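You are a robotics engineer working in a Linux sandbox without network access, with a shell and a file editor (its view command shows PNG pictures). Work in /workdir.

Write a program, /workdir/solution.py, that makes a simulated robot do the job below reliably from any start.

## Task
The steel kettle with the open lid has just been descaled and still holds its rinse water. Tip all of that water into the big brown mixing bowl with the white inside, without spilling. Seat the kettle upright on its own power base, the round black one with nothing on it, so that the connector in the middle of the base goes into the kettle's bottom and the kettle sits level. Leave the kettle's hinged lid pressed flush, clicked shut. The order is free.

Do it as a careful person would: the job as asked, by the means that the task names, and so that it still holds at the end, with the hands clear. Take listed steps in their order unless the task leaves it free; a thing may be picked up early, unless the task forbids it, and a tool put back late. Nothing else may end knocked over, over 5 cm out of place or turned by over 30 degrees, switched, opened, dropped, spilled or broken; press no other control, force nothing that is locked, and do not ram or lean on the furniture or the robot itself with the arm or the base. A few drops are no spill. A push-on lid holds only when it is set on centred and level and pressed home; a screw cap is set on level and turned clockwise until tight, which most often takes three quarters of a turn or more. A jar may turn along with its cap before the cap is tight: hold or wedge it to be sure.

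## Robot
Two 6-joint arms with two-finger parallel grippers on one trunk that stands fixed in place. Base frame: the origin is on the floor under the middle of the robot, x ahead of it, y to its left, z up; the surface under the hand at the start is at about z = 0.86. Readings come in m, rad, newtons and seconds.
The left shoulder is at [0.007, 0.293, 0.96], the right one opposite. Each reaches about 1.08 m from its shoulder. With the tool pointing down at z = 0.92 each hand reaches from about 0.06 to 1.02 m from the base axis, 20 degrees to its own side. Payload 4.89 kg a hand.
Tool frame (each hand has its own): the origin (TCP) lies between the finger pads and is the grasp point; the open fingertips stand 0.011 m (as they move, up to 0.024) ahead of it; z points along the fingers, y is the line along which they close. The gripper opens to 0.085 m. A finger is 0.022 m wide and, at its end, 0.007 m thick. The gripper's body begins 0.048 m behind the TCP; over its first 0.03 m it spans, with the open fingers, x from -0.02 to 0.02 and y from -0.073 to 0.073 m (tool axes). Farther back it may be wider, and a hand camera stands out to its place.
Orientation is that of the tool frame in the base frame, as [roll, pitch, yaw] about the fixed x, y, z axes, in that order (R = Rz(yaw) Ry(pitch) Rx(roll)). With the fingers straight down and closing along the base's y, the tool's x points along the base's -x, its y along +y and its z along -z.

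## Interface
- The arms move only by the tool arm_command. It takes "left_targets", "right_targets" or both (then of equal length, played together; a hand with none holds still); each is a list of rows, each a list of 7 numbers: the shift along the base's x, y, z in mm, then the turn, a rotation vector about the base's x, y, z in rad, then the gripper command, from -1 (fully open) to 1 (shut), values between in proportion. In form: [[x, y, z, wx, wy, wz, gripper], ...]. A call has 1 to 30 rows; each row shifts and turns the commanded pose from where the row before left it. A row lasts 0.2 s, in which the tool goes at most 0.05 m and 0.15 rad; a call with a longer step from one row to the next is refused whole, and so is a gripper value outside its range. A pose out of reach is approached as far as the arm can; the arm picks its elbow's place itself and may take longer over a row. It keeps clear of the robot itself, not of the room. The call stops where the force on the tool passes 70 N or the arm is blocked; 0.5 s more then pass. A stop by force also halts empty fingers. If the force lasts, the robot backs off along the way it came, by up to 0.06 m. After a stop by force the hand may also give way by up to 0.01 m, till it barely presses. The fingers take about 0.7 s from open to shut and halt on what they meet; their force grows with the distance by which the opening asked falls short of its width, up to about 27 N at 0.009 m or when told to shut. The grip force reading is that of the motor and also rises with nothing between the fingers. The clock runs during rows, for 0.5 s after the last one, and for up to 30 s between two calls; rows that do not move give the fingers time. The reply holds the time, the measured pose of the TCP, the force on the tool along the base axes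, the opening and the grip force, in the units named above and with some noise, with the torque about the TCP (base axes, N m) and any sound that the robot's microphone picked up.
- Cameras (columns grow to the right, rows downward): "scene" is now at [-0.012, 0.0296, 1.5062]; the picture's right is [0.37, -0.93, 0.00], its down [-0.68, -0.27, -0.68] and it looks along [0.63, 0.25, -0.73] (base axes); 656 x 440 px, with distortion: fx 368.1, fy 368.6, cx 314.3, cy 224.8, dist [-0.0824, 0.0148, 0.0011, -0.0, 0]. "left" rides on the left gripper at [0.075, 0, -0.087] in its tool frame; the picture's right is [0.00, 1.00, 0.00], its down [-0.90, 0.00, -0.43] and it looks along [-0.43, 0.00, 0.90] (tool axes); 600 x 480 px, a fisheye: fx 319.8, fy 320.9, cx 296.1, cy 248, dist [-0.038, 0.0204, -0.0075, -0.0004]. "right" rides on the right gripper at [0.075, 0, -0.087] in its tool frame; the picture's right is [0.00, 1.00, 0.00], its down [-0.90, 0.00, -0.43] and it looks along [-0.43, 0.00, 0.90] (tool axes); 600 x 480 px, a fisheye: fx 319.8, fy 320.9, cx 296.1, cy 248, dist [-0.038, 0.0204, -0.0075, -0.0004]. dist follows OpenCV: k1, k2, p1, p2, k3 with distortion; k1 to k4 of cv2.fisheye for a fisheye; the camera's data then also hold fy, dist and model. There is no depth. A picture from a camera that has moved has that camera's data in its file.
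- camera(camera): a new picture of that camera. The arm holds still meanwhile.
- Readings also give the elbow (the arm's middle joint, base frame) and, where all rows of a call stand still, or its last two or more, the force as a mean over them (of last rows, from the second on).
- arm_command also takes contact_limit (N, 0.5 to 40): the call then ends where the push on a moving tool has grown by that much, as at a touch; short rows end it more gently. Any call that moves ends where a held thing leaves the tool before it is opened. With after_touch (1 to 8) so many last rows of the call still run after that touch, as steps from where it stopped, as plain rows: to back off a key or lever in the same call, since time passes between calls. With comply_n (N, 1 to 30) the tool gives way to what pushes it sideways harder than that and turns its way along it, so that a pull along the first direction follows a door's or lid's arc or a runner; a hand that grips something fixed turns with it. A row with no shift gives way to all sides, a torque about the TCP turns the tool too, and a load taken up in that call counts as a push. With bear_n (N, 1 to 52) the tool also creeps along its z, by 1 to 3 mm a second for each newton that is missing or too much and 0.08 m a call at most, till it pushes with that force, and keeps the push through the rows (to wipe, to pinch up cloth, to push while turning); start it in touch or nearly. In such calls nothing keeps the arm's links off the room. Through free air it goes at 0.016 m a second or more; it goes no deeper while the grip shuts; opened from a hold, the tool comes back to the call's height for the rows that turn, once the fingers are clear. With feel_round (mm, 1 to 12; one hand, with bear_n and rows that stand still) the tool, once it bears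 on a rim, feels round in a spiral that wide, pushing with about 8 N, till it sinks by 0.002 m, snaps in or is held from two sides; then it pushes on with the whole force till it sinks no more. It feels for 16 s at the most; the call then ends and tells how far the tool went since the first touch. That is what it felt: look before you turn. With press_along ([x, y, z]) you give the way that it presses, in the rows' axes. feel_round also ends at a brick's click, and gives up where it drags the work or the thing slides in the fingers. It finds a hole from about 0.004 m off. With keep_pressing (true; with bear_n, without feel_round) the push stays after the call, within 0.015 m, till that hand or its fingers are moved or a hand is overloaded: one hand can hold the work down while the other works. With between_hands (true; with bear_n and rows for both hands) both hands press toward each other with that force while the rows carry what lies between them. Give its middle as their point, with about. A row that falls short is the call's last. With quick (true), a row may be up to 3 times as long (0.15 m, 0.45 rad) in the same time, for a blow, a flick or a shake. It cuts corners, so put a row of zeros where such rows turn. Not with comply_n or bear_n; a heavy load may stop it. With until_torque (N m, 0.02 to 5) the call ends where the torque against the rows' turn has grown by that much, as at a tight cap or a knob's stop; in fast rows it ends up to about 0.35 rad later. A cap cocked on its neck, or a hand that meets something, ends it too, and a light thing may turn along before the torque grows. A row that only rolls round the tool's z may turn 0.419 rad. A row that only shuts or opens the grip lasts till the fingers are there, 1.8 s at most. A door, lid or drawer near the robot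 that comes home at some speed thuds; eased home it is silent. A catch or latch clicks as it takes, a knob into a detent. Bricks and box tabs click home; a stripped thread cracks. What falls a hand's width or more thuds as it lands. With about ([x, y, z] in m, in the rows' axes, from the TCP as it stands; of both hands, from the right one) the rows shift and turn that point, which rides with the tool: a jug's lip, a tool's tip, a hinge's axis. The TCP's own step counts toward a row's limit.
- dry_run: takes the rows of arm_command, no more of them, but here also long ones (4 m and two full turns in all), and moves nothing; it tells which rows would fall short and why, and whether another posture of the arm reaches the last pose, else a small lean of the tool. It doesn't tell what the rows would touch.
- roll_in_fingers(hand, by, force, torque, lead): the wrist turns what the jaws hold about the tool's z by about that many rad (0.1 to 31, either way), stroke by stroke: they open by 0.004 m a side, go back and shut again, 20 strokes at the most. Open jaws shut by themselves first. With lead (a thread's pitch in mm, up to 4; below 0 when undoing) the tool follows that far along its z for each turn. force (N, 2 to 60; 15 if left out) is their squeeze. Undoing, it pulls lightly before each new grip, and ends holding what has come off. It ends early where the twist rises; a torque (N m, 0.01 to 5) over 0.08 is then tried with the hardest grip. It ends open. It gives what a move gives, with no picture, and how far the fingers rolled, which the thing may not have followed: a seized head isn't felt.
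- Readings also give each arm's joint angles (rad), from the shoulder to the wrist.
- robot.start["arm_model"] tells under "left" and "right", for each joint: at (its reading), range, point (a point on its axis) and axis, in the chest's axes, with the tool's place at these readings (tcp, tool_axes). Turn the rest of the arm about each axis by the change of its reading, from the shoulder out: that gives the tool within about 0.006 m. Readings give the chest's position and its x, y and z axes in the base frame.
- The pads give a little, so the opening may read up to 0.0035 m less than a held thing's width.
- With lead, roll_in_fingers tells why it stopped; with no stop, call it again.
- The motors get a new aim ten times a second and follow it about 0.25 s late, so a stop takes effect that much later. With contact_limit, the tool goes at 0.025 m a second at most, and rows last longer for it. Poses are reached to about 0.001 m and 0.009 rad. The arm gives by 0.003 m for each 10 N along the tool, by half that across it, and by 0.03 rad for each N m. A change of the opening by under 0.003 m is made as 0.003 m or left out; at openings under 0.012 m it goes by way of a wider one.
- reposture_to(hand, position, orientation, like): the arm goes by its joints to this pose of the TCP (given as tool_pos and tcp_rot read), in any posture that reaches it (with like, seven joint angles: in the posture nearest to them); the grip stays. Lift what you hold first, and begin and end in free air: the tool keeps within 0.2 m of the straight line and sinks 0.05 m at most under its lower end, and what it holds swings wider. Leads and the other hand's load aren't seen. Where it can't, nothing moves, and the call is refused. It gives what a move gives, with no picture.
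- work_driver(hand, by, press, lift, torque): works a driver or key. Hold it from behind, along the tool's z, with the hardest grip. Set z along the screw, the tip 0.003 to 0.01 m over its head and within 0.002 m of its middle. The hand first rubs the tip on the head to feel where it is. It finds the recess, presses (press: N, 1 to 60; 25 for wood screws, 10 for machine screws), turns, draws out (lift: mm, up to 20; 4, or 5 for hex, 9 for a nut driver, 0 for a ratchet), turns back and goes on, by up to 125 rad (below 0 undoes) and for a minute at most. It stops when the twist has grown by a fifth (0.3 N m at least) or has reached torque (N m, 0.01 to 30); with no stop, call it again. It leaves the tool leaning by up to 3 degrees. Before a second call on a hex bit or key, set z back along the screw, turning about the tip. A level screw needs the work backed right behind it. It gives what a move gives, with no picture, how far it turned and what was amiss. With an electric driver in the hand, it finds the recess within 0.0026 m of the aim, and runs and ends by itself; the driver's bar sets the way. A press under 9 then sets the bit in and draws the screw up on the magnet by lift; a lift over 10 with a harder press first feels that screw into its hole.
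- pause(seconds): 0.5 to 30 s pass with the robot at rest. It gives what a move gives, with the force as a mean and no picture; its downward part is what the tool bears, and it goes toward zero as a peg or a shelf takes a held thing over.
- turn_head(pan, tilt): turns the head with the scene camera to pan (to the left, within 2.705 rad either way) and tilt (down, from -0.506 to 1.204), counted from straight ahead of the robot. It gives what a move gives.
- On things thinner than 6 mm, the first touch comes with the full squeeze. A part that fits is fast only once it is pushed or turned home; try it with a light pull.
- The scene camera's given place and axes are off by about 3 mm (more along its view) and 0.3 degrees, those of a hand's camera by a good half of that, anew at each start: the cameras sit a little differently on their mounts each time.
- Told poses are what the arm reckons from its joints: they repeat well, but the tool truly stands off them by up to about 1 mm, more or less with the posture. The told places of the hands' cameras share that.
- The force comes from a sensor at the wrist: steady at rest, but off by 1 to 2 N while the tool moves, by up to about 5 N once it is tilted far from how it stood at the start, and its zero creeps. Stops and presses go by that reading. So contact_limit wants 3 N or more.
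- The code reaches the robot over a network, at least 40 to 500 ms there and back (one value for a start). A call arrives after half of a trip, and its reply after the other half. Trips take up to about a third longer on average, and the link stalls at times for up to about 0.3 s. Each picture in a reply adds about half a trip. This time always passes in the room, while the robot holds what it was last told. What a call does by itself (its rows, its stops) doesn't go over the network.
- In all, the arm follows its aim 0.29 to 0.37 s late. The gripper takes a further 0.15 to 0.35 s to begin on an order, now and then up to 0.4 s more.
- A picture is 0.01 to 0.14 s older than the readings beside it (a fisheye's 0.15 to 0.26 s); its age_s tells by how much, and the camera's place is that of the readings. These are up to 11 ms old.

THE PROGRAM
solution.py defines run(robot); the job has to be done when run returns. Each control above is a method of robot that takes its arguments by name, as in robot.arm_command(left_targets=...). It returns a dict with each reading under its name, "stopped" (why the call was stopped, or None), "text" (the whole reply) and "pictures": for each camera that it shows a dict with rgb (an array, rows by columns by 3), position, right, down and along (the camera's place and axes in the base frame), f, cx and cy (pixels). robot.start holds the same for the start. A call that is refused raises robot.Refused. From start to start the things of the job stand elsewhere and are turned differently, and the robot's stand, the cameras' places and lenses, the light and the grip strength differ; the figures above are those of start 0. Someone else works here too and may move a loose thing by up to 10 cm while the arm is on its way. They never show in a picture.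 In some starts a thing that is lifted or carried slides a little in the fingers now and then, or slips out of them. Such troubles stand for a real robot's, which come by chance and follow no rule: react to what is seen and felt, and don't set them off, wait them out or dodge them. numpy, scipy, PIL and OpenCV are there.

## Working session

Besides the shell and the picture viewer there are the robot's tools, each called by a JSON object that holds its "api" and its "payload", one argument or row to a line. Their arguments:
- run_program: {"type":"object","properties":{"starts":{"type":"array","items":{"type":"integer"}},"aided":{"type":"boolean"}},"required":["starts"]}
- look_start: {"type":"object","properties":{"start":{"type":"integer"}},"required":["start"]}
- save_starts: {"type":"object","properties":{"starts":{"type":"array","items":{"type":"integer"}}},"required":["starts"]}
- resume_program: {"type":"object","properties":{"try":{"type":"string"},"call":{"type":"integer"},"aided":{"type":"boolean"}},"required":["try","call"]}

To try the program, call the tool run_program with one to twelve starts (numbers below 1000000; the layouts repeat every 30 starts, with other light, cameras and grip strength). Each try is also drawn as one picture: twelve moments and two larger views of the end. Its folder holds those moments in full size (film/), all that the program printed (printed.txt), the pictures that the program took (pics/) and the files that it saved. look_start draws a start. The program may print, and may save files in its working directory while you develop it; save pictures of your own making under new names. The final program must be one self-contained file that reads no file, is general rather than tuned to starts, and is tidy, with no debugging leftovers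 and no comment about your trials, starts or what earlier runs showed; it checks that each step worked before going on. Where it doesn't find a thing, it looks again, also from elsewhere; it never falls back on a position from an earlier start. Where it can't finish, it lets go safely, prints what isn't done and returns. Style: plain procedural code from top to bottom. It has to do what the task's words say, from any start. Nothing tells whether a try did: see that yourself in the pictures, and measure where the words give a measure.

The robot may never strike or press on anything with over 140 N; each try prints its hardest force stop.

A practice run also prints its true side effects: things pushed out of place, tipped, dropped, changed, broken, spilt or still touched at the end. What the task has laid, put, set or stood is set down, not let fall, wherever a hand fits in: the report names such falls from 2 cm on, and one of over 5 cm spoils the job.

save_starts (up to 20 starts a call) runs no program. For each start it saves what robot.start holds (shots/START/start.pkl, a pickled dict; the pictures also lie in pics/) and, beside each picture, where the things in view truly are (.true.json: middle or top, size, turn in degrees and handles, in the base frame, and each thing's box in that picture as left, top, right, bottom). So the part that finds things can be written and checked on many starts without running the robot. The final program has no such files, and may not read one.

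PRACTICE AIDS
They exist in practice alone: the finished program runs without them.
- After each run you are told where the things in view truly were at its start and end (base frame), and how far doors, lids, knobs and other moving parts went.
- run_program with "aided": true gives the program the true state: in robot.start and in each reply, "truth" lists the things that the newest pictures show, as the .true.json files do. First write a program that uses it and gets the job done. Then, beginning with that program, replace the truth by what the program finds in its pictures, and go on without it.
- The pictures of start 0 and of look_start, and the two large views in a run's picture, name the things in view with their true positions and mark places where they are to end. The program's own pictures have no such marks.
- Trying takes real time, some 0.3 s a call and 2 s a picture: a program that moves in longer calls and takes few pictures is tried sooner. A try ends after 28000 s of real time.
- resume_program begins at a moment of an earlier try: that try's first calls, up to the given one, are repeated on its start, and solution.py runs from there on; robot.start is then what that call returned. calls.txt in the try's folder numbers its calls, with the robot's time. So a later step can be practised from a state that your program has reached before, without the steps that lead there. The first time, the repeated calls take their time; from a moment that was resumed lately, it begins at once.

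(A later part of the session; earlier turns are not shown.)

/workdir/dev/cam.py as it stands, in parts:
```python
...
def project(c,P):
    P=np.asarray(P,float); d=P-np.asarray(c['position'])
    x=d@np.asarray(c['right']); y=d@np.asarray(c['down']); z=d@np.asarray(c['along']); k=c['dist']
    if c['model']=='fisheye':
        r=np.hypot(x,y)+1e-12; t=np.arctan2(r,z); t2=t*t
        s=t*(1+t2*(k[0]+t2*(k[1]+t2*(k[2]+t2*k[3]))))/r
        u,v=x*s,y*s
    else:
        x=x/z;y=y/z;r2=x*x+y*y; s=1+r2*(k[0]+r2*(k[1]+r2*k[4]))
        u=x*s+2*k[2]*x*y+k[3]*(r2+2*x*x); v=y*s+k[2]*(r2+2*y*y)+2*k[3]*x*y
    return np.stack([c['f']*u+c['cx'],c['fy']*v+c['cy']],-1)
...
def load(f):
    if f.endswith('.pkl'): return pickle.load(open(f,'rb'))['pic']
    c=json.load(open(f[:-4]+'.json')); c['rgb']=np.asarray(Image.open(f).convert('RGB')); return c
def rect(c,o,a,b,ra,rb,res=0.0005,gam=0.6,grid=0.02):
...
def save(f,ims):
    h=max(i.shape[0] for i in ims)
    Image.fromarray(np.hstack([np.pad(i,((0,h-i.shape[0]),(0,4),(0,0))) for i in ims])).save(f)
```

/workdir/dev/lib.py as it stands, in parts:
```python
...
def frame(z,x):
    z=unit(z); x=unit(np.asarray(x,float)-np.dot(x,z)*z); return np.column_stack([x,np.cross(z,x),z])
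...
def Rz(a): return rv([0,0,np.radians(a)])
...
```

{"api": "resume_program", "payload": {
  "try": "007_start0",
  "call": 51,
  "aided": true
}}

```text
start 0: the program ran to its end; ended at 183 s after 102 calls; force stops 0; side effects: kettle is still touched; picture: runs/009_start0/film.png
truly, at the start (base frame, m): electric kettle middle [0.49, -0.083, 0.97], turned -90.0 degrees; mixing bowl middle [0.483, 0.468, 0.91], turned -66.0 degrees; kettle base top [0.76, -0.275, 0.877], turned -90.0 degrees; kettle lid middle [0.491, -0.104, 1.138], turned to 81.8 degrees (shut 0.0, open 82.0); kettle switch middle [0.392, -0.107, 0.882], turned to 0.0 degrees (shut 0.0, open 14.0)
truly, at the end (base frame, m): electric kettle middle [0.756, -0.306, 1.003], turned -80.0 degrees; mixing bowl middle [0.483, 0.468, 0.91], turned -66.0 degrees; kettle lid middle [0.751, -0.277, 1.111], turned to -0.0 degrees (shut 0.0, open 82.0); kettle switch middle [0.664, -0.347, 0.914], turned to 0.0 degrees (shut 0.0, open 14.0); kettle base middle [0.76, -0.275, 0.871], turned -102.0 degrees; coffee pot switch middle [0.658, -0.062, 0.898], turned to -0.0 degrees (shut 0.0, open 14.0); electric coffee pot middle [0.75, -0.062, 0.961], turned -78.0 degrees; filter jug middle [0.78, 0.161, 0.983], turned -90.0 degrees; filter funnel middle [0.78, 0.195, 1.014], turned -90.0 degrees; kettle base plug middle [0.931, -0.15, 0.985], turned -90.0 degrees; kettle base cord middle [0.893, -0.174, 0.886]; coffee pot base middle [0.74, -0.015, 0.871], turned -78.0 degrees; coffee pot base cord middle [0.885, 0.025, 0.886]; coffee pot base plug middle [0.931, 0.03, 0.985], turned -90.0 degrees; amber glass coaster middle [0.83, 0.295, 0.872], turned -90.0 degrees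; top stack drawer middle [0.553, -0.164, 0.707], slid to 0.0 (shut 0.0, open 0.351)
truly, parts that move: kettle lid turns from 0 (shut) to 82 (open) degrees: 81.8 at the start, -0 to 81.9 on the way, -0 at the end; kettle switch turns from 0 (shut) to 14 (open) degrees: 0 at the start, 0 to 0 on the way, 0 at the end; coffee pot switch turns from 0 (shut) to 14 (open) degrees: -0 at the start, -0 to -0 on the way, -0 at the end; top stack drawer slides from 0 (shut) to 351 (open) mm: 0 at the start, 0 to 0 on the way, 0 at the end; odds drawer slides from 0 (shut) to 351 (open) mm: 0 at the start, 0 to 0 on the way, 0 at the end; front left hob knob turns from 0 (shut) to 160 (open) degrees: 0 at the start, 0 to 0 on the way, 0 at the end
193] F [-0.5, 0.0, -5.4] T [-0.71, 0.01, 0.1] o 0.0239 26.7 
   inhand touch grip at [-125.3    0.6  143.6] rot [-0.2 -1.4  0.6] K [ 0.759 -0.27   0.876] tilt 0 lid -0.0 F [-0.5, 0.0, -5.4] T [-0.71, 0.01, 0.1] o 0.0239 26.7
      base [0.76, -0.275, 0.871] foot [0.876, 1.097]
offset [0, -0.007]
   inhand above grip at [-125.3    0.4  143.5] rot [-0.2 -1.3  0.6] K [ 0.759 -0.282  0.89 ] tilt 0 lid -0.0 F [-1.7, -0.1, -7.0] T [-0.93, -0.16, 0.07] o 0.0239 26.4
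       t=164.1 r p [0.7809, -0.4052, 1.0193] F [-0.2, 0.2, -5.7] T [-0.85, -0.09, 0.01] o 0.0239 27.2 STOP stopped in row 11 (right hand): the force on the tool change
touch  t=165.2 r p [0.7813, -0.4051, 1.0195] F [-0.8, 0.8, -5.7] T [-0.81, -0.03, 0.03] o 0.0239 26.6 
   inhand touch grip at [-125.8    0.6  143.9] rot [-0.2 -1.3  0.6] K [ 0.759 -0.28   0.876] tilt 0 lid -0.0 F [-0.8, 0.8, -5.7] T [-0.81, -0.03, 0.03] o 0.0239 26.6
       t=167.0 r p [0.7807, -0.4055, 1.0194] F [-0.1, 0.0, -3.8] T [-0.75, -0.12, -0.01] o 0.0239 27.1 STOP stopped in row 3 (right hand): the force on the tool changed
touch2 t=168.2 r p [0.7813, -0.4047, 1.0196] F [-0.2, 0.5, -6.0] T [-0.91, -0.04, 0.0] o 0.0239 26.8 
   inhand touch grip at [-125.7    0.5  143.8] rot [-0.1 -1.2  0.3] K [ 0.759 -0.28   0.876] tilt 0 lid -0.0 F [-0.2, 0.5, -6.0] T [-0.91, -0.04, 0.0] o 0.0239 26.8
      base [0.76, -0.275, 0.871] foot [0.876, 1.097]
offset [-0.01, 0]
   inhand above grip at [-125.2    0.3  143.8] rot [-0.1 -1.3  0.5] K [ 0.75  -0.276  0.889] tilt 0 lid -0.0 F [-0.4, -0.3, -7.7] T [-0.89, -0.11, 0.09] o 0.0239 26.9
       t=175.6 r p [0.772, -0.3988, 1.0218] F [0.5, 0.1, -7.1] T [-0.8, -0.09, 0.01] o 0.0239 27.1 STOP stopped in row 10 (right hand): the force on the tool change
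touch  t=176.7 r p [0.772, -0.3983, 1.0223] F [0.1, 0.4, -6.0] T [-0.83, -0.03, -0.05] o 0.0239 27.2 
   inhand touch grip at [-125.4    0.5  143.9] rot [-0.4 -1.4  0.7] K [ 0.751 -0.274  0.879] tilt 0 lid -0.0 F [0.1, 0.4, -6.0] T [-0.83, -0.03, -0.05] o 0.0239 27.2
       t=178.6 r p [0.7724, -0.3989, 1.0213] F [0.8, 0.2, -5.2] T [-0.79, -0.02, -0.09] o 0.0239 27.0 STOP stopped in row 3 (right hand): the force on the tool changed
touch2 t=179.8 r p [0.7726, -0.3984, 1.0218] F [1.0, -0.7, -4.7] T [-0.76, -0.03, -0.03] o 0.0239 26.6 
   inhand touch grip at [-125.6    0.4  143.8] rot [-0.2 -1.5  0.1] K [ 0.751 -0.274  0.879] tilt 0 lid -0.0 F [1.0, -0.7, -4.7] T [-0.76, -0.03, -0.03] o 0.0239 26.6
      base [0.76, -0.275, 0.871] foot [0.878, 1.099]
```

```bash
cd /workdir; D=$(ls -d runs/* | tail -1); echo $D; head -c 4500 $D/printed.txt | cut -c1-200
```

```text
runs/009_start0
     TRUE  [0.491, -0.083, 0.97] yaw -92.0 tilt 0 foot 0.86 hdl [0.488, -0.177, 1.0] lid -0.0 pivot [0.49, -0.114, 1.079]
pre    t=96.6 r p [0.4079, -0.1761, 1.0327] F [-0.9, -0.5, 1.7] T [0.06, 0.05, 0.13] o 0.0424 0.1 
rest   t=101.7 r p [0.4882, -0.176, 1.0031] F [-1.6, -1.2, 2.0] T [0.08, 0.0, 0.12] o 0.042 0.1 
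grip   t=104.4 r p [0.4883, -0.1764, 1.0028] F [-1.5, 0.0, 1.5] T [-0.52, -0.05, 0.05] o 0.0239 26.8 
   inhand shut grip at [-125.6   -0.3  142.9] rot [-0.1 -1.   0.4] K [ 0.491 -0.051  0.86 ] tilt 0 lid -0.0 F [-1.5, 0.0, 1.5] T [-0.52, -0.05, 0.05] o 0.0239 26.8
   inhand lift grip at [-125.4   -0.1  143.1] rot [-0.2 -1.2  0.6] K [ 0.491 -0.046  0.905] tilt 2 lid -0.0 F [-0.3, -0.4, -7.5] T [-0.9, 0.11, 0.08] o 0.0239 26.4
   inhand over grip at [-125.3    0.2  143.4] rot [-0.7 -0.7  0.6] K [ 0.76  -0.273  0.898] tilt 1 lid -0.0 F [-0.7, -0.1, -7.8] T [-0.95, -0.15, 0.06] o 0.0243 27.0
offset [0, 0]
   inhand above grip at [-125.5    0.9  143.5] rot [-0.2 -0.6  0.9] K [ 0.757 -0.276  0.89 ] tilt 0 lid -0.0 F [-0.6, -0.9, -7.2] T [-0.86, -0.09, 0.15] o 0.0243 26.9
       t=118.3 r p [0.7812, -0.3992, 1.0194] F [-1.5, -1.5, -3.3] T [-0.69, 0.01, 0.17] o 0.0243 26.4 STOP stopped in row 11 (right hand): the force on the tool change
touch  t=119.5 r p [0.7817, -0.3987, 1.0196] F [-1.3, -0.6, -5.5] T [-0.75, -0.05, 0.14] o 0.0243 26.6 
   inhand touch grip at [-125.7    0.1  143.7] rot [-0.6 -0.9  0.4] K [ 0.76  -0.275  0.876] tilt 0 lid -0.0 F [-1.3, -0.6, -5.5] T [-0.75, -0.05, 0.14] o 0.0243 26.6
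       t=121.3 r p [0.781, -0.3993, 1.0193] F [0.2, -0.3, -4.2] T [-0.79, -0.11, 0.01] o 0.0243 26.5 STOP stopped in row 3 (right hand): the force on the tool changed
touch2 t=122.5 r p [0.781, -0.3992, 1.0194] F [-0.7, 0.7, -5.9] T [-0.82, -0.06, -0.01] o 0.0243 26.9 
   inhand touch grip at [-125.4   -0.1  143.6] rot [-0.7 -1.  -0. ] K [ 0.76  -0.275  0.876] tilt 0 lid -0.0 F [-0.7, 0.7, -5.9] T [-0.82, -0.06, -0.01] o 0.0243 26.9
      base [0.76, -0.275, 0.871] foot [0.876, 1.097]
offset [0.003, 0]
   inhand above grip at [-125.3    0.1  143.5] rot [-0.8 -0.8  0.3] K [ 0.764 -0.275  0.889] tilt 0 lid -0.0 F [-0.8, 0.1, -6.6] T [-0.96, -0.04, 0.03] o 0.0243 26.7
       t=129.7 r p [0.7846, -0.3994, 1.0194] F [0.0, -0.4, -4.2] T [-0.84, -0.06, 0.01] o 0.0243 26.9 STOP stopped in row 10 (right hand): the force on the tool change
touch  t=130.8 r p [0.7844, -0.3995, 1.0194] F [-1.2, 0.3, -6.0] T [-0.88, -0.16, -0.02] o 0.0243 26.6 
   inhand touch grip at [-125.6    0.3  143.4] rot [-0.8 -0.9  0.2] K [ 0.762 -0.275  0.877] tilt 0 lid -0.0 F [-1.2, 0.3, -6.0] T [-0.88, -0.16, -0.02] o 0.0243 26.6
       t=132.6 r p [0.7844, -0.3994, 1.0193] F [0.0, 0.2, -4.0] T [-0.88, -0.06, -0.04] o 0.0239 26.8 STOP stopped in row 3 (right hand): the force on the tool changed
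touch2 t=133.8 r p [0.7845, -0.3994, 1.0193] F [-0.8, 0.8, -5.7] T [-0.82, 0.01, 0.01] o 0.0239 26.9 
   inhand touch grip at [-125.7    0.2  143.7] rot [-0.7 -1.   0.1] K [ 0.763 -0.275  0.876] tilt 0 lid -0.0 F [-0.8, 0.8, -5.7] T [-0.82, 0.01, 0.01] o 0.0239 26.9
      base [0.76, -0.275, 0.871] foot [0.876, 1.097]
offset [0.006, 0]
   inhand above grip at [-125.     0.5  144. ] rot [-0.7 -1.   0.4] K [ 0.768 -0.275  0.888] tilt 1 lid -0.0 F [-0.7, 0.6, -7.0] T [-1.01, -0.05, -0.01] o 0.0239 26.8
       t=141.0 r p [0.7872, -0.3988, 1.0193] F [-0.3, -0.3, -4.6] T [-0.78, -0.06, 0.03] o 0.0239 26.7 STOP stopped in row 10 (right hand): the force on the tool change
touch  t=142.2 r p [0.7872, -0.3987, 1.0193] F [-1.1, 0.5, -5.1] T [-0.82, -0.05, 0.01] o 0.0239 27.0 
   inhand touch grip at [-125.3    0.6  143.7] rot [-0.3 -1.   0.2] K [ 0.766 -0.274  0.876] tilt 0 lid -0.0 F [-1.1, 0.5, -5.1] T [-0.82, -0.05, 0.01] o 0.0239 27.0
       t=143.9 r p [0.7871, -0.3984, 1.0192] F [0.3, -0.2, -4.8] T [-0.96, -0.1, -0.02] o 0.0239 26.8 STOP stopped in row 3 (right hand): the force on the tool changed
touch2 t=145.1 r p [0.7873, -0.3979, 1.0197] F [-0.6, 0.7, -5.9] T [-0.84, -0.14, -0.02] o 0.0239 26.7 
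   inhand touch grip at [-125.2    0.5  144. ] rot [-0.4 -1.4  0.3] K [ 0.765 -0.274  0.876] tilt 0 lid -0.0 F [-0.6, 0.7, -5.9] T [-0.84, -0.14, -0.02] o 0.0239 26.7
      base [0.76, -0.275, 0.871] foot [0.876, 1.097]
offset [0, 0.004]
   inhand above grip at [-125.7    0.7  144. ] rot [-0.4 -1.4  0.4] K [ 0.759 -0.27   0.889] tilt 0 lid -0.0 F [-0.8, -0.3, -6.8] T [-0.89, -0.03, 0.09] o 0.0239 26.8
       t=152.3 r p [0.7815, -0.394, 1.0193] F [0.2, 0.1, -5.5] T 
```

```bash
cd /workdir/dev && cat > sil.py <<'E'
from cam import *
from lib import *
o=np.array([0.49,-0.05,0.86])
def silview(c,side,res=0.0003):
    # for each height and radius, the point at which a circle of that radius is seen edge-on
    Z=np.arange(0.245,-0.012,-res); Rr=np.arange(0.05,0.09,res)
    d=c['position'][:2]-o[:2]; D=np.hypot(*d); a0=np.arctan2(d[1],d[0])
    slope=np.interp(Z,[0,0.05,0.1,0.16,0.22],[0,-0.02,-0.08,-0.14,-0.18])
    dz=c['position'][2]-o[2]-Z
    a=a0+side*np.arccos(np.clip((Rr[None]+(slope*dz)[:,None])/D,-1,1))
    P=o+np.stack([Rr*np.cos(a),Rr*np.sin(a),Z[:,None]+0*a],-1)
    uv=project(c,P).astype('float32')
    im=cv2.remap(np.ascontiguousarray(c['rgb']),uv[...,0],uv[...,1],cv2.INTER_CUBIC); im=(255*(im/255)**0.7).astype('uint8'); ov=im.copy()
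    for r in (60,70,80):
        x=int((r/1000-0.05)/res); cv2.line(ov,(x,0),(x,999),(0,255,0)); cv2.putText(im,str(r),(x,10),0,0.35,(255,0,0))
    for z in range(0,241,20):
        y=int((0.245-z/1000)/res); cv2.line(ov,(0,y),(999,y),(0,255,0)); cv2.putText(im,str(z),(0,y),0,0.35,(255,0,0))
    return cv2.addWeighted(im,0.7,ov,0.3,0)
R='/workdir/runs/'
ims=[]
for f,ss in (('002_start0/snap05_right_A2.pkl',(1,-1)),('002_start0/snap04_right_A1.pkl',(1,-1)),('008_start0/snap01_left_open.pkl',(1,-1)),('005_start0/snap01_right_pre.pkl',(1,-1)),('005_start0/snap02_right_pre2.pkl',(1,)),('007_start0/snap03_left_in.pkl',(1,))):
    c=load(R+f)
    ims+= [silview(c,s) for s in ss]
save('/tmp/m.png',ims)
E
python3 sil.py
```

```text
(no output)
```

View /tmp/m.png

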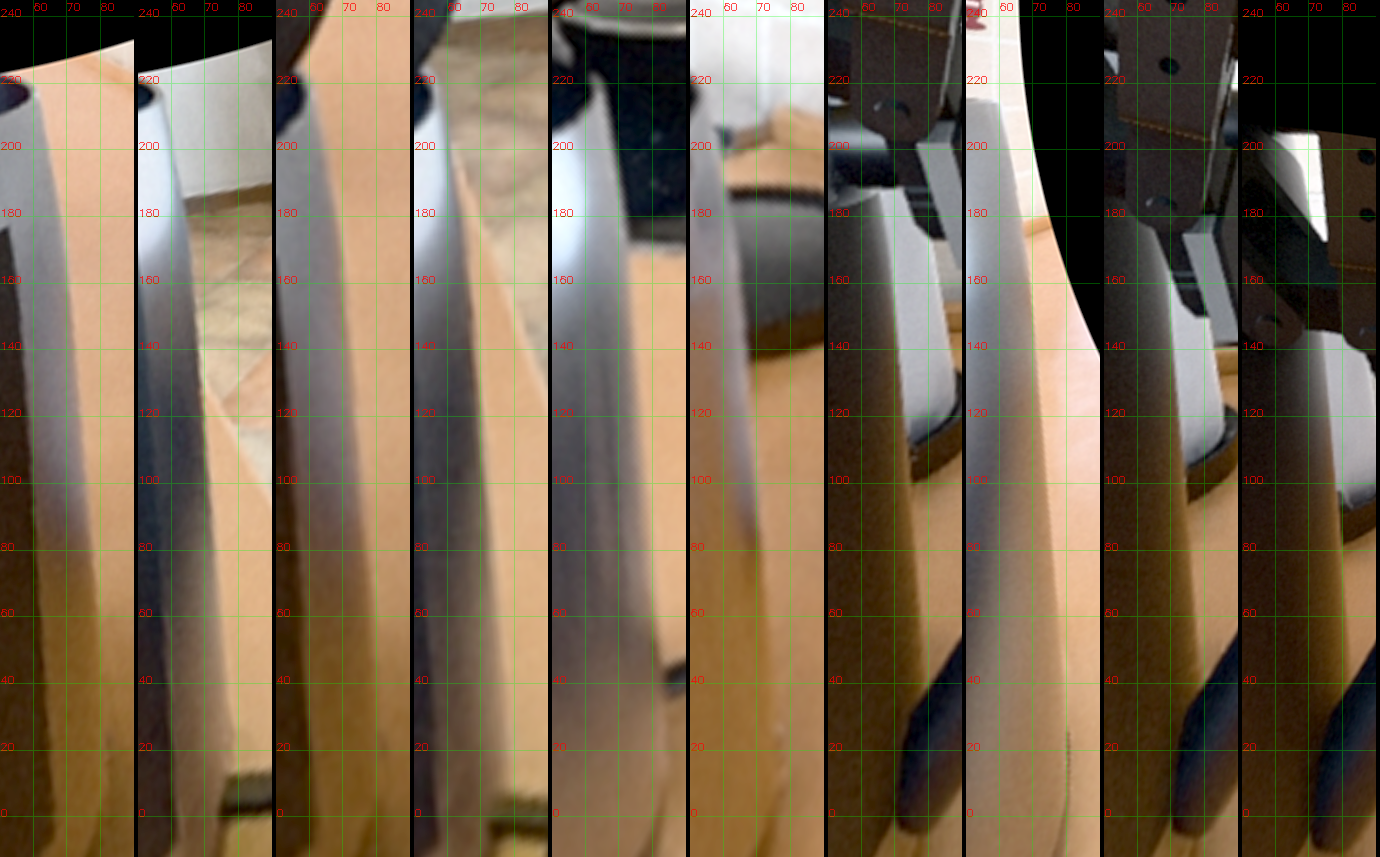

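```bash
cd /workdir/dev && cat > unw.py <<'E'
from cam import *
from lib import *
o=np.array([0.49,-0.05,0.86])
PZ=np.array([-10,0,20,60,100,140,160,180,200,220])/1000; PR=np.array([80,80,80,76.5,73.5,70,67.5,65,61.5,58.5])/1000
def unwrap(c,res=0.0005,ar=(-100,100)):
    Z=np.arange(0.23,-0.02,-res); A=np.radians(np.arange(ar[0],ar[1],0.4)); r=np.interp(Z,PZ,PR)[:,None]
    P=o+np.stack([r*np.sin(A),-r*np.cos(A),Z[:,None]+0*A],-1)
    uv=project(c,P).astype('float32')
    im=cv2.remap(np.ascontiguousarray(c['rgb']),uv[...,0],uv[...,1],cv2.INTER_CUBIC); im=(255*(im/255)**0.6).astype('uint8'); ov=im.copy()
    for a in range(-80,81,20):
        x=int((a-ar[0])/0.4); cv2.line(ov,(x,0),(x,999),(0,255,0)); cv2.putText(im,str(a),(x,10),0,0.35,(255,0,0))
    for z in range(0,221,20):
        y=int((0.23-z/1000)/res); cv2.line(ov,(0,y),(999,y),(0,255,0)); cv2.putText(im,str(z),(0,y),0,0.35,(255,0,0))
    return cv2.addWeighted(im,0.8,ov,0.2,0)
R='/workdir/runs/'
ims=[unwrap(load(R+'002_start0/snap05_right_A2.pkl'),ar=(-80,80)),unwrap(load(R+'005_start0/snap01_right_pre.pkl'),ar=(-120,10))]
c=load(R+'005_start0/snap01_right_pre.pkl')
ims.append(rect(load(R+'002_start0/snap05_right_A2.pkl'),o+[0,0,0.027],Rz(120)@[0,1,0],Rz(120)@[0,0,0]+Rz(210)@[1,0,0],(-0.05,0.05),(0.05,0.15),0.0003,grid=0.01)*0)
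ims[-1]=rect(load(R+'002_start0/snap05_right_A2.pkl'),o+[0,0,0.026],Rz(120)@[1,0,0],Rz(210)@[1,0,0],(-0.04,0.04),(0.05,0.15),0.0003,grid=0.01)
ims.append(rect(load(R+'002_start0/snap11_left_top2.pkl'),o+[0,0,0.026],Rz(120)@[1,0,0],Rz(210)@[1,0,0],(-0.04,0.04),(0.05,0.15),0.0003,grid=0.01))
ims.append(rect(load(R+'008_start0/snap03_right_lidpre.pkl'),o+[0,-0.063,0.219],[1,0,0],[0,np.cos(1.428),np.sin(1.428)],(-0.08,0.08),(-0.03,0.14),0.0004,grid=0.01))
save('/tmp/m.png',ims)
E
python3 unw.py
```

```text
(no output)
```

View /tmp/m.png

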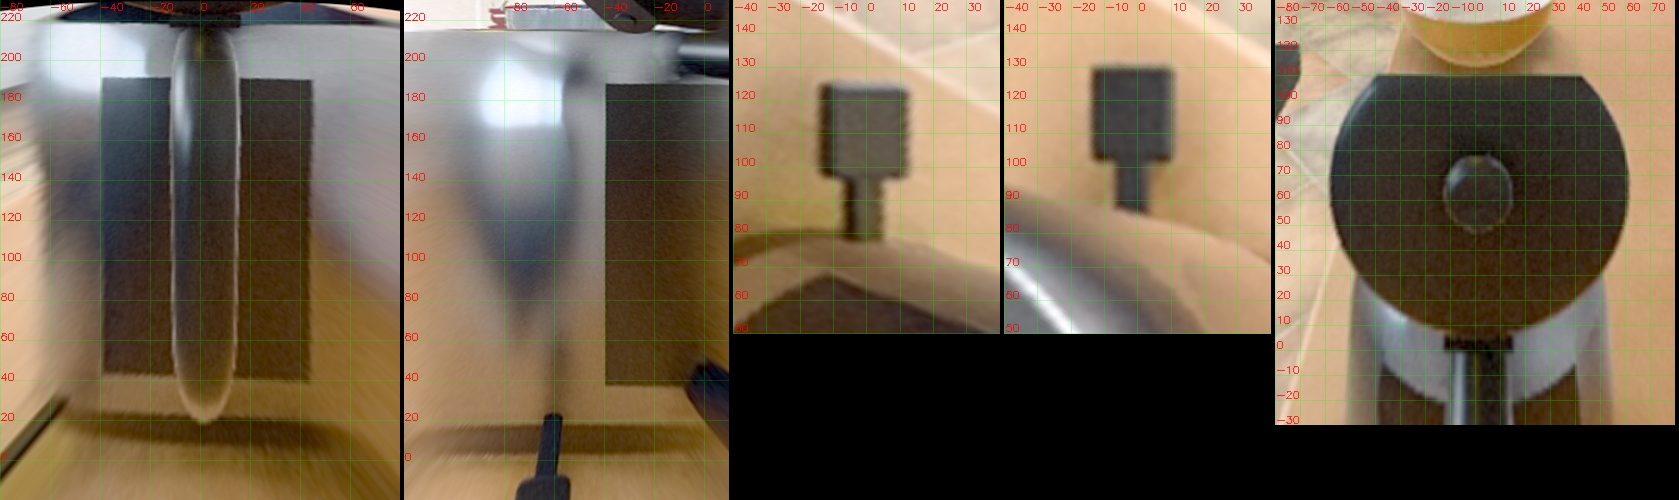

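```bash
cd /workdir/dev && cat > p0_head.py <<'E'
"""Shut the kettle's lid, empty the kettle into the mixing bowl and seat it on its base.

The right hand eases the lid shut by its knob. The left hand, which reaches the bowl, pours and
sets the kettle down again. The right hand, which reaches the base, seats it. The kettle is held
with one finger through the handle's loop, so the pads bear its moment with their faces.

A pose is a 4 x 4 matrix. The kettle's own frame has its origin in the middle of its bottom,
x toward the spout and z up. Lengths are in m; angles are in degrees unless they are joint angles.
"""
import cv2
import numpy as np
from scipy.ndimage import map_coordinates, maximum_filter
from scipy.spatial.transform import Rotation

COUNTER_Z = 0.86
SEARCH_X, SEARCH_Y, SEARCH_CELL = (0.30, 0.96), (-0.60, 0.85), 0.004

BODY_Z = np.array([0.0, 0.019, 0.06, 0.10, 0.14, 0.16, 0.18, 0.20, 0.22])
BODY_R = np.array([0.076, 0.080, 0.0765, 0.0735, 0.070, 0.0675, 0.065, 0.0615, 0.0585])
HANDLE_R = np.array([0.089, 0.100, 0.110, 0.120, 0.1275, 0.129, 0.1275, 0.1255, 0.1235, 0.121, 0.117, 0.109, 0.097, 0.083, 0.070])
HANDLE_Z = np.array([0.052, 0.066, 0.080, 0.094, 0.108, 0.120, 0.134, 0.148, 0.162, 0.176, 0.189, 0.200, 0.206, 0.207, 0.207])
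HANDLE_TUBE = 0.0115
PANEL_HALF, PANEL_Z = 40.5, (0.040, 0.190)
FOOT_BAND = 0.019
SWITCH_BEARING, SWITCH_R, SWITCH_HALF, SWITCH_Z = 120.0, (0.100, 0.127), 0.012, 0.025
HINGE = np.array([-0.063, 0.0, 0.219])
LID_R, LID_CUT, LID_OPEN = 0.060, 0.047, 82.0
KNOB = np.array([0.0765, 0.0, 0.0215])
LIP = np.array([0.077, 0.0, 0.22])
BOWL_R, BOWL_H = 0.13, 0.101
BOWL_WHITE_R = 0.127
BASE_R, BASE_H, BASE_FLOOR = 0.0915, 0.023, 0.017


# ---------------------------------------------------------------- geometry

def unit(v):
    v = np.asarray(v, float)
    return v / (np.linalg.norm(v, axis=-1, keepdims=True) + 1e-12)


def shift(x=0.0, y=0.0, z=0.0):
    pose = np.eye(4)
    pose[:3, 3] = x, y, z
    return pose


def turn(x=0.0, y=0.0, z=0.0):
    pose = np.eye(4)
    pose[:3, :3] = Rotation.from_rotvec([x, y, z], degrees=True).as_matrix()
    return pose


def aim(position, ahead, camera_side):
    """Tool pose with the fingers along ahead and the hand camera toward camera_side."""
    z = unit(ahead)
    y = unit(np.cross(z, camera_side))
    pose = shift(*position)
    pose[:3, :3] = np.column_stack([np.cross(y, z), y, z])
    return pose


def apply(pose, points):
    return np.asarray(points) @ pose[:3, :3].T + pose[:3, 3]


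def rotation_between(a, b):
    return Rotation.from_matrix(b[:3, :3] @ a[:3, :3].T).as_rotvec()


def gap(a, b):
    """Distance and angle between two poses."""
    return np.linalg.norm(a[:3, 3] - b[:3, 3]), np.degrees(np.linalg.norm(rotation_between(a, b)))


def yaw_of(pose):
    return np.degrees(np.arctan2(pose[1, 0], pose[0, 0]))


def tilt_of(pose):
    return np.degrees(np.arccos(np.clip(pose[2, 2], -1, 1)))


def upright(pose, z):
    return shift(pose[0, 3], pose[1, 3], z) @ turn(z=yaw_of(pose))


def ring(radius, z, bearings):
    radius, z, a = np.broadcast_arrays(radius, z, np.radians(bearings))
    return np.stack([radius * np.cos(a), radius * np.sin(a), z], -1)


def lid_frame(angle):
    return shift(*HINGE) @ turn(y=-angle)

E
cat > p1_vision.py <<'E'

# ---------------------------------------------------------------- pictures

def project(picture, points):
    """Pixels of points given in the base frame, and which of them the picture shows."""
    d = points - picture["position"]
    x, y, z = d @ picture["right"], d @ picture["down"], d @ picture["along"]
    k = picture["dist"]
    r = np.hypot(x, y) + 1e-12
    off_axis = np.arctan2(r, z)
    if picture["model"] == "fisheye":
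        t = np.minimum(off_axis, 1.2)
        scale = t * (1 + k[0] * t ** 2 + k[1] * t ** 4 + k[2] * t ** 6 + k[3] * t ** 8) / r
        u, v = x * scale, y * scale
        # The hand's own fingers hide what lies beyond the tool's mid-plane behind their tips.
        ahead, across = 0.902 * z - 0.431 * y, 0.431 * z + 0.902 * y
        hidden = (ahead * 0.075 < across * 0.122) & (np.abs(x) * 0.055 < across * 0.085)
        shown = (off_axis < 1.0) & ~hidden
    else:
        x, y = x / np.maximum(z, 1e-3), y / np.maximum(z, 1e-3)
        r2 = np.minimum(x * x + y * y, 2.0)
        scale = 1 + k[0] * r2 + k[1] * r2 ** 2 + k[4] * r2 ** 3
        u = x * scale + 2 * k[2] * x * y + k[3] * (r2 + 2 * x * x)
        v = y * scale + k[2] * (r2 + 2 * y * y) + 2 * k[3] * x * y
        shown = off_axis < 0.95
    pixels = np.stack([picture["f"] * u + picture["cx"], picture["fy"] * v + picture["cy"]], -1)
    rows, columns = picture["rgb"].shape[:2]
    return pixels, shown & ((pixels > 3) & (pixels < [columns - 4, rows - 4])).all(-1)


def prepare(picture):
    """Add the maps that searching and fitting use, scaled by the counter's own colour."""
    rgb = cv2.GaussianBlur(np.asarray(picture["rgb"], np.float32), (0, 0), 0.8)
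    red, green, blue = rgb.transpose(2, 0, 1)
    light = (red + green + blue) / 3
    warmth = (red - blue) / (3 * light + 30)
    counter = (warmth > 0.11) & (red > 1.12 * green) & (red > 90)
    usual_light, usual_warmth = 130.0, 0.25
    if counter.mean() > 0.02:
        usual_light, usual_warmth = np.median(light[counter]), np.median(warmth[counter])
    light, warmth = light / usual_light, warmth / usual_warmth
    dark = np.clip((0.62 - light) / 0.2, 0, 1)
    orange = np.clip((warmth - 0.45) / 0.25, 0, 1) * (1 - dark)
    white = np.clip((light - 0.75) / 0.25, 0, 1) * (1 - orange)
    return dict(picture, light=light, tint=-blue / (red + 20), dark=dark, orange=orange, white=white)


def sample(image, pixels):
    return map_coordinates(image, [pixels[..., 1], pixels[..., 0]], order=1, mode="nearest")


def search(pictures, template, yaws=(0,), count=4):
    """Best upright poses on the counter for a template of (map name, weight, points) groups."""
    margin = int(0.17 / SEARCH_CELL)
    xs, ys = (np.arange(lo - margin * SEARCH_CELL, hi + margin * SEARCH_CELL, SEARCH_CELL)
              for lo, hi in (SEARCH_X, SEARCH_Y))
    grid = np.stack(np.meshgrid(xs, ys, [COUNTER_Z], indexing="ij"), -1)[:, :, 0]
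    nx, ny = len(xs) - 2 * margin, len(ys) - 2 * margin
    layers = {}
    for name, _, points in template:
        for z in points[:, 2]:
            if (name, z) not in layers:
                views = [project(picture, grid + [0, 0, z]) for picture in pictures]
                layers[name, z] = sum(sample(picture[name], pixels) * shown
                                      for picture, (pixels, shown) in zip(pictures, views))
    scores = np.zeros((len(yaws), nx, ny), np.float32)
    for score, yaw in zip(scores, yaws):
        for name, weight, points in template:
            cells = np.round(apply(turn(z=yaw), points)[:, :2] / SEARCH_CELL).astype(int) + margin
            for (i, j), z in zip(cells, points[:, 2]):
                score += weight / len(points) * layers[name, z][i:i + nx, j:j + ny]
    peaks = np.argwhere(scores == maximum_filter(scores, (5, 15, 15), mode=("wrap", "nearest", "nearest")))
    peaks = peaks[np.argsort(-scores[tuple(peaks.T)])[:count]]
    return [shift(xs[i + margin], ys[j + margin], COUNTER_Z) @ turn(z=yaws[k]) for k, i, j in peaks]


def find_edges(picture, channel, edges, pose, reach):
    """Look across each model edge for the step up to its bright side, within reach pixels."""
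    points, along, outward = edges(apply(np.linalg.inv(pose), picture["position"])).transpose(1, 0, 2)
    pixels, shown = project(picture, apply(pose, points))
    tangent = unit(project(picture, apply(pose, points + 0.001 * along))[0] - pixels)
    normal = tangent[:, ::-1] * [1, -1]
    side = project(picture, apply(pose, points + 0.001 * outward))[0] - pixels
    normal *= np.sign((normal * side).sum(1, keepdims=True))
    points, pixels, tangent, normal = points[shown], pixels[shown], tangent[shown], normal[shown]
    steps = np.arange(-reach - 1.5, reach + 1.6, 0.5)
    line = pixels[:, None] + steps[:, None] * normal[:, None]
    profile = sum(sample(picture[channel], line + s * tangent[:, None]) for s in (-1, 0, 1)) / 3
    slope, steps = profile[:, 4:] - profile[:, :-4], steps[2:-2]
    inner = slope[:, 1:-1]
    crest = (inner >= slope[:, :-2]) & (inner >= slope[:, 2:])
    merit = crest * np.sqrt(np.maximum(inner, 0)) * np.exp(-(steps[1:-1] / reach) ** 2)
    best, each = merit.argmax(1) + 1, np.arange(len(points))
    before, at, after = (slope[each, best + s] for s in (-1, 0, 1))
    offset = steps[best] + np.clip(0.25 * (after - before) / np.maximum(2 * at - before - after, 1e-6), -0.5, 0.5)
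    strength = np.clip((at - 0.02) / 0.06, 0, 1) * (merit.max(1) > 0)
    return points, normal, pixels + offset[:, None] * normal, offset, strength


def fit(pictures, channel, edges, pose, freedom, reaches=(10, 7, 5, 3, 3)):
    """Pull a model's edges onto those in the pictures.

    freedom is the leeway along and about the model's own axes; zero holds that one fixed.
    Returns the pose and the share of the edges in view that were found where the pose puts them.
    """
    freedom = np.asarray(freedom, float)
    free, guess = np.flatnonzero(freedom), pose
    values = np.zeros(6)

    def pose_at(v):
        return guess @ shift(*(v * freedom)[:3]) @ turn(*(v * freedom)[3:])

    def misses(v):
        return np.concatenate([((project(picture, apply(pose_at(v), points))[0] - seen) * normal).sum(1)
                               for picture, (points, normal, seen, _, _) in zip(pictures, found)])

    for reach in reaches:
        found = [find_edges(picture, channel, edges, pose_at(values), reach) for picture in pictures]
        strength = np.concatenate([f[4] for f in found])
        if len(strength) < 15:
            return guess, 0.0
        for _ in range(3):
            miss = misses(values)
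            slopes = np.array([(misses(values + 1e-3 * np.eye(6)[i]) - miss) / 1e-3 for i in free])
            weighted = slopes * strength / (1 + (miss / (0.3 * reach)) ** 2) ** 2
            values[free] -= np.linalg.solve(weighted @ slopes.T + np.eye(len(free)), weighted @ miss + values[free])
    return pose_at(values), float(np.mean(strength * (np.abs(misses(values)) < 1.5)))


# ---------------------------------------------------------------- models

def edge_rows(points, along, outward):
    return np.stack(np.broadcast_arrays(points, along, outward), 1)


def circle_edges(radius, z, bearings, outward=None):
    radial = ring(1.0, 0.0, bearings)
    return edge_rows(ring(radius, z, bearings), ring(1.0, 0.0, bearings + 90), radial if outward is None else outward)


def body_radius(z):
    return np.interp(z, BODY_Z, BODY_R)


def hidden_by_kettle(eye, points, lid):
    """Which points the kettle's body, handle or lid hides from an eye, all in the kettle's frame."""
    rays = unit(eye - points)
    way = points[:, None] + np.linspace(0.006, 0.26, 64)[:, None] * rays[:, None]
    z = way[..., 2]
    inside = (z > 0) & (z < BODY_Z[-1] - 0.003) & (np.hypot(way[..., 0], way[..., 1]) < body_radius(z) - 0.001)
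    tube = ring(HANDLE_R, HANDLE_Z, 180.0)
    inside |= (np.linalg.norm(way[:, :, None] - tube, axis=-1) < HANDLE_TUBE - 0.002).any(-1)
    on_lid = apply(np.linalg.inv(lid_frame(lid)), way) + [HINGE[0], 0, 0]
    inside |= (np.abs(on_lid[..., 2] - 0.002) < 0.003) & (np.hypot(on_lid[..., 0], on_lid[..., 1]) < LID_R - 0.006)
    return inside.any(1)


def kettle_edges(eye, lid):
    """Outlines of the kettle's dark parts as an eye sees them: (point, tangent, bright side)."""
    up = np.array([0.0, 0.0, 1.0])
    dense = np.arange(0, len(HANDLE_R) - 0.9, 0.5)
    tube = ring(*(np.interp(dense, np.arange(len(v)), v) for v in (HANDLE_R, HANDLE_Z)), 180.0)
    along = unit(np.gradient(tube, axis=0))
    side = unit(np.cross(along, tube - eye))
    parts = [edge_rows(tube + s * HANDLE_TUBE * side, along, s * side) for s in (1, -1)]

    heights = np.linspace(PANEL_Z[0] + 0.004, PANEL_Z[1] - 0.004, 20)
    across = 180 + np.linspace(-PANEL_HALF + 3, PANEL_HALF - 3, 16)
    wall = [circle_edges(body_radius(z), z, across, s * up) for z, s in zip(PANEL_Z, (-1, 1))]
    wall.append(circle_edges(body_radius(FOOT_BAND), FOOT_BAND, np.arange(0, 360, 6), up))
    wall.append(circle_edges(BODY_R[0], 0.0, np.arange(0, 360, 6), -up))
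    flare = np.interp(heights, (BODY_Z[1:] + BODY_Z[:-1]) / 2, np.diff(BODY_R) / np.diff(BODY_Z))
    grazing = np.degrees(np.arccos(np.clip(
        (body_radius(heights) + flare * (eye[2] - heights)) / np.hypot(eye[0], eye[1]), -1, 1)))
    for s in (1, -1):
        bearing = 180 + s * PANEL_HALF
        wall.append(edge_rows(ring(body_radius(heights), heights, bearing), ring(flare, 1.0, bearing),
                              ring(1.0, 0.0, bearing + s * 90)))
        bearing = np.degrees(np.arctan2(eye[1], eye[0])) + s * grazing
        parts.append(edge_rows(ring(body_radius(heights), heights, bearing), ring(flare, 1.0, bearing),
                               ring(1.0, 0.0, bearing)))
    wall = np.concatenate(wall)
    parts.append(wall[(unit(wall[:, 0] * [1, 1, 0]) * unit(eye - wall[:, 0])).sum(1) > 0.1])

    paddle = [edge_rows([[r, s * SWITCH_HALF, SWITCH_Z] for r in np.linspace(*SWITCH_R, 6)[1:-1]], [1, 0, 0], [0, s, 0])
              for s in (1, -1)]
    paddle.append(edge_rows([[SWITCH_R[1], y, SWITCH_Z] for y in (-0.007, 0, 0.007)], [0, 1, 0], [1, 0, 0]))
    parts.append(np.concatenate(paddle) @ turn(z=SWITCH_BEARING)[:3, :3].T)

    cover = circle_edges(LID_R, 0.001, np.arange(45, 316, 9))
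    if lid:
        cut = edge_rows([[LID_CUT, y, 0.001] for y in np.linspace(-0.03, 0.03, 7)], [0, 1, 0], [1, 0, 0])
        cover = np.concatenate([cover, cut])
        if eye[2] > BODY_Z[-1] + 0.05:
            parts.append(circle_edges(BODY_R[-1] - 0.002, BODY_Z[-1], np.arange(45, 316, 9)))
    cover[:, 0, 0] -= HINGE[0]
    cover = cover @ lid_frame(lid)[:3, :3].T
    cover[:, 0] += HINGE
    rows = np.concatenate(parts + [cover])
    return rows[~hidden_by_kettle(eye, rows[:, 0], lid)]


def kettle_template():
    around = np.arange(0, 360, 30)
    tube = ring(HANDLE_R[::2], HANDLE_Z[::2], 180.0)
    beside = np.concatenate([tube + [-0.012, s * 0.028, 0] for s in (1, -1)])
    switch = ring(np.mean(SWITCH_R), SWITCH_Z, np.array([SWITCH_BEARING]))
    return [("dark", 2.0, np.concatenate([ring(r, BODY_Z[-1], around) for r in (0.025, 0.047)])),
            ("dark", -1.5, ring(0.08, BODY_Z[-1], np.arange(-120, 121, 20))),
            ("dark", 1.5, tube),
            ("dark", -1.0, beside),
            ("dark", 0.4, switch),
            ("orange", 1.0, ring(0.11, 0.0, around))]


def bowl_edges(eye):
    return circle_edges(BOWL_WHITE_R, BOWL_H, np.arange(0, 360, 5))


def bowl_template():
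    around = np.arange(0, 360, 15)
    return [("white", 1.0, ring(BOWL_R - 0.018, BOWL_H, around)),
            ("white", 0.3, ring(BOWL_R / 2, BOWL_H, around)),
            ("orange", 1.0, ring(BOWL_R + 0.012, BOWL_H, around))]


def base_edges(eye):
    """The base's outline: the top of its rim on the far side, its foot on the near side."""
    bearings = np.arange(0, 360, 4)
    facing = (ring(1.0, 0.0, bearings) * unit((eye - ring(BASE_R, 0.0, bearings)) * [1, 1, 0])).sum(1)
    return circle_edges(BASE_R, np.where(facing < 0, BASE_H, 0.0), bearings)


def base_template():
    around = np.arange(0, 360, 15)
    return [("dark", 1.0, np.concatenate([ring(r, BASE_H, around) for r in (0.03, 0.06, 0.082)])),
            ("orange", 0.5, ring(BASE_R + 0.015, BASE_H, around)),
            ("orange", 0.5, ring(BASE_R + 0.015, 0.0, around))]


SLIDING = (0.03, 0.03, 0, 0, 0, 0)
STANDING = (0.03, 0.03, 0, 0, 0, 15)
LOOSE = (0.01, 0.01, 0.01, 6, 6, 6)


def fit_kettle(pictures, pose, lid, freedom=STANDING, **options):
    return fit(pictures, "light", lambda eye: kettle_edges(eye, lid), pose, freedom, **options)


def detect_kettle(pictures):
    """Pose, lid angle and quality of the best match for the kettle standing on the counter."""
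    matches = [(*fit_kettle(pictures, guess, lid, reaches=(6, 4, 3, 3)), lid)
               for guess in search(pictures, kettle_template(), np.arange(0, 360, 10), 3) for lid in (LID_OPEN, 0.0)]
    pose, quality, lid = max(matches, key=lambda match: match[1])
    return pose, lid, quality


def detect_bowl(pictures):
    return max((fit(pictures, "tint", bowl_edges, guess, SLIDING, (6, 4, 3, 3))
                for guess in search(pictures, bowl_template())), key=lambda match: match[1])


def detect_base(pictures):
    return max((fit(pictures, "light", base_edges, guess, SLIDING, (6, 4, 3, 3))
                for guess in search(pictures, base_template())), key=lambda match: match[1])

E
cat > vis.py <<'E'
exec(open('/workdir/dev/p0_head.py').read()); exec(open('/workdir/dev/p1_vision.py').read())
import pickle, json, glob, time
from PIL import Image
np.set_printoptions(suppress=True,linewidth=200,precision=1)
def loadp(f):
    if f.endswith('.pkl'): return prepare(pickle.load(open(f,'rb'))['pic'])
    c={k:(np.array(v) if isinstance(v,list) else v) for k,v in json.load(open(f[:-4]+'.json')).items()}; c['rgb']=np.asarray(Image.open(f).convert('RGB')); return prepare(c)
def draw(pic,items,sc=1,gam=0.7):
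    im=cv2.resize((255*(pic['rgb']/255)**gam).astype('uint8'),None,fx=sc,fy=sc,interpolation=cv2.INTER_CUBIC)
    for ch,edges,pose in items:
        pts,n,seen,off,st=find_edges(pic,ch,edges,pose,3)
        for p,o,s in zip(project(pic,apply(pose,pts))[0],off,st):
            col=(0,255,0) if s>0.5 and abs(o)<1.5 else (255,255,0) if s>0.5 else (255,0,0)
            cv2.circle(im,tuple(np.round((p+0.5)*sc*16-8).astype(int)),16,col,-1,cv2.LINE_AA,4)
    return im
def tile(f,ims,cols):
    h=max(i.shape[0] for i in ims); w=max(i.shape[1] for i in ims)
    ims=[np.pad(i,((0,h-i.shape[0]),(0,w-i.shape[1]),(0,0))) for i in ims]; ims+=[ims[0]*0]*(-len(ims)%cols)
    Image.fromarray(np.vstack([np.hstack(ims[i:i+cols]) for i in range(0,len(ims),cols)])).save(f)
def diff(a,b):
    return np.r_[(b[:3,3]-a[:3,3])*1000,np.degrees(rotation_between(a,b))]
E
cat > t1.py <<'E'
from vis import *
for s in range(20):
    d=pickle.load(open(f'/workdir/shots/{s}/start.pkl','rb'))
    T={}
    for c in ('scene','left','right'):
        for t in json.load(open(f'/workdir/shots/{s}/pics/000_{c}.true.json'))['things']: T[t['name']]=t
    K=shift(T['electric kettle']['centre'][0],T['electric kettle']['handles'][0][1]+0.126,0.86)@turn(z=90); B=shift(*T['mixing bowl']['centre'][:2],0.86); A=shift(*T['kettle base']['top'][:2],0.86)
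    P={c:prepare(p) for c,p in d['pictures'].items()}
    t=time.time(); k,lid,q=detect_kettle([P['scene']]); t=time.time()-t
    b,qb=detect_bowl([P['scene']]); a,qa=detect_base([P['scene']])
    k2,lid2,q2=detect_kettle([P['right'],P['left']]); a2,qa2=detect_base([P['right']])
    print(s,'K',diff(K,k)[[0,1,5]],lid,f'{q:.2f} {t:.1f}s','hands',diff(K,k2)[[0,1,5]],lid2,f'{q2:.2f}','bowl',diff(B,b)[:2],f'{qb:.2f}','base',diff(A,a)[:2],f'{qa:.2f}',diff(A,a2)[:2],f'{qa2:.2f}')
E
python3 t1.py
```

```text
0 K [0.6 1.7 1. ] 82.0 0.80 0.6s hands [-4.5 -1.2  0.4] 82.0 0.75 bowl [3.3 0.4] 0.93 base [5.  0.1] 0.79 [-273.5  617.2] 0.14
1 K [-3.1  1.   1. ] 82.0 0.80 0.6s hands [-2.8 -0.1  0.6] 82.0 0.74 bowl [-0.6 -1.2] 0.96 base [-3.6  4.5] 0.86 [-317.  -236.2] 0.13
2 K [-0.8  2.1  0.8] 82.0 0.90 0.5s hands [-2.  -0.6 -0.5] 0.0 0.35 bowl [4.3 5.6] 0.94 base [5.  0.1] 0.75 [-243.5  184.7] 0.31
3 K [-1.3  1.9  0.4] 0.0 0.74 0.6s hands [-105.1   97.9   20.1] 0.0 0.18 bowl [ 1.3 -2.6] 0.96 base [-2.8  5.1] 0.73 [-317.7 -236.8] 0.13
4 K [ 2.  -3.4  0.7] 82.0 0.89 0.6s hands [-3.3 -1.4  0.4] 0.0 0.55 bowl [ 8.3 -1.6] 0.90 base [ 6.4 -3.9] 0.82 [-289.2  172.3] 0.17
5 K [ 1.6 -2.9  0.4] 0.0 0.82 0.6s hands [-149.5 -349.4   82.2] 82.0 0.12 bowl [ 7.  -1.6] 0.90 base [ 5.5 -3.9] 0.85 [-289.7  198.5] 0.26
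6 K [-2.5  3.   0.5] 82.0 0.78 0.5s hands [-134.  -437.2  145.9] 82.0 0.16 bowl [-0.5  1.6] 0.90 base [-3.  8.] 0.81 [-298.8  196.9] 0.18
7 K [2.2 2.3 0.7] 82.0 0.85 0.5s hands [-5.5 -2.7  0.9] 82.0 0.69 bowl [4.5 5.5] 0.96 base [9.6 0.8] 0.82 [-295.4  197.3] 0.19
8 K [-1.4 -4.1  0.6] 0.0 0.75 0.6s hands [-1.9 -6.1  0.4] 82.0 0.49 bowl [-1.4 -9.1] 0.97 base [ 1.4 -4.7] 0.71 [-258.1  204.3] 0.21
9 K [ 1.5 -4.9  0.7] 82.0 0.81 0.6s hands [-94.6 -44.8 140.6] 0.0 0.12 bowl [ 4.  -1.9] 0.89 base [ 9.1 -7.1] 0.77 [-298.8  181.3] 0.11
10 K [-2.9 -0.5  1.3] 82.0 0.84 0.5s hands [-2.   1.   0.4] 82.0 0.77 bowl [-1.7 -0.7] 0.88 base [ 3.8 -0.4] 0.81 [-279.3  202.2] 0.14
11 K [-4.5 -1.9  0.9] 82.0 0.83 0.6s hands [-32.7   3.8  12.1] 0.0 0.19 bowl [-5.1  1.8] 0.95 base [ 3.8 -2.9] 0.65 [-275.3  221.7] 0.27
12 K [-1.6  1.6  1.3] 82.0 0.82 0.6s hands [-100.3 -318.    50.6] 0.0 0.18 bowl [1.5 5. ] 0.92 base [1.8 2.7] 0.80 [-294.  181.] 0.16
13 K [-0.6 -0.5  0.5] 82.0 0.82 0.6s hands [-2.2 -1.2 -0.3] 0.0 0.63 bowl [4.1 0.3] 0.92 base [ 2.8 -0.4] 0.68 [-302.8  173.8] 0.17
14 K [-0.1  1.7  1.3] 82.0 0.90 0.5s hands [-3.4 -2.1  1.4] 0.0 0.61 bowl [0.2 3.3] 0.96 base [6.9 2.5] 0.89 [-313.9  535.3] 0.19
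15 K [-0.3  1.7  0.9] 82.0 0.84 0.6s hands [-1.7  1.2 -0.6] 82.0 0.54 bowl [4.  0.8] 0.94 base [2.1 3.3] 0.65 [-280.8  162.9] 0.15
16 K [4.4 3.7 0.9] 82.0 0.84 0.5s hands [-3.6 -0.5 -0.1] 0.0 0.80 bowl [8.6 3.8] 0.94 base [-7.7  6.1] 0.45 [-296.1  204. ] 0.20
17 K [-4.8  2.3  1.1] 82.0 0.89 0.5s hands [-4.9 -0.7  0.5] 82.0 0.76 bowl [-0.2  3.6] 0.96 base [-2.3  4.9] 0.88 [-287.   203.3] 0.20
18 K [ 0.7 -1.3  0.9] 82.0 0.87 0.5s hands [-4.1 -0.4  0.6] 82.0 0.78 bowl [ 6.5 -3. ] 0.96 base [ 3.5 -1.8] 0.77 [-287.9 -313.7] 0.20
19 K [-6.4  3.1  1.2] 82.0 0.86 0.6s hands [-0.8 -3.1 -0. ] 82.0 0.66 bowl [-2.3  2.9] 0.97 base [-3.7  4.2] 0.65 [-264.1  206.1] 0.31
```

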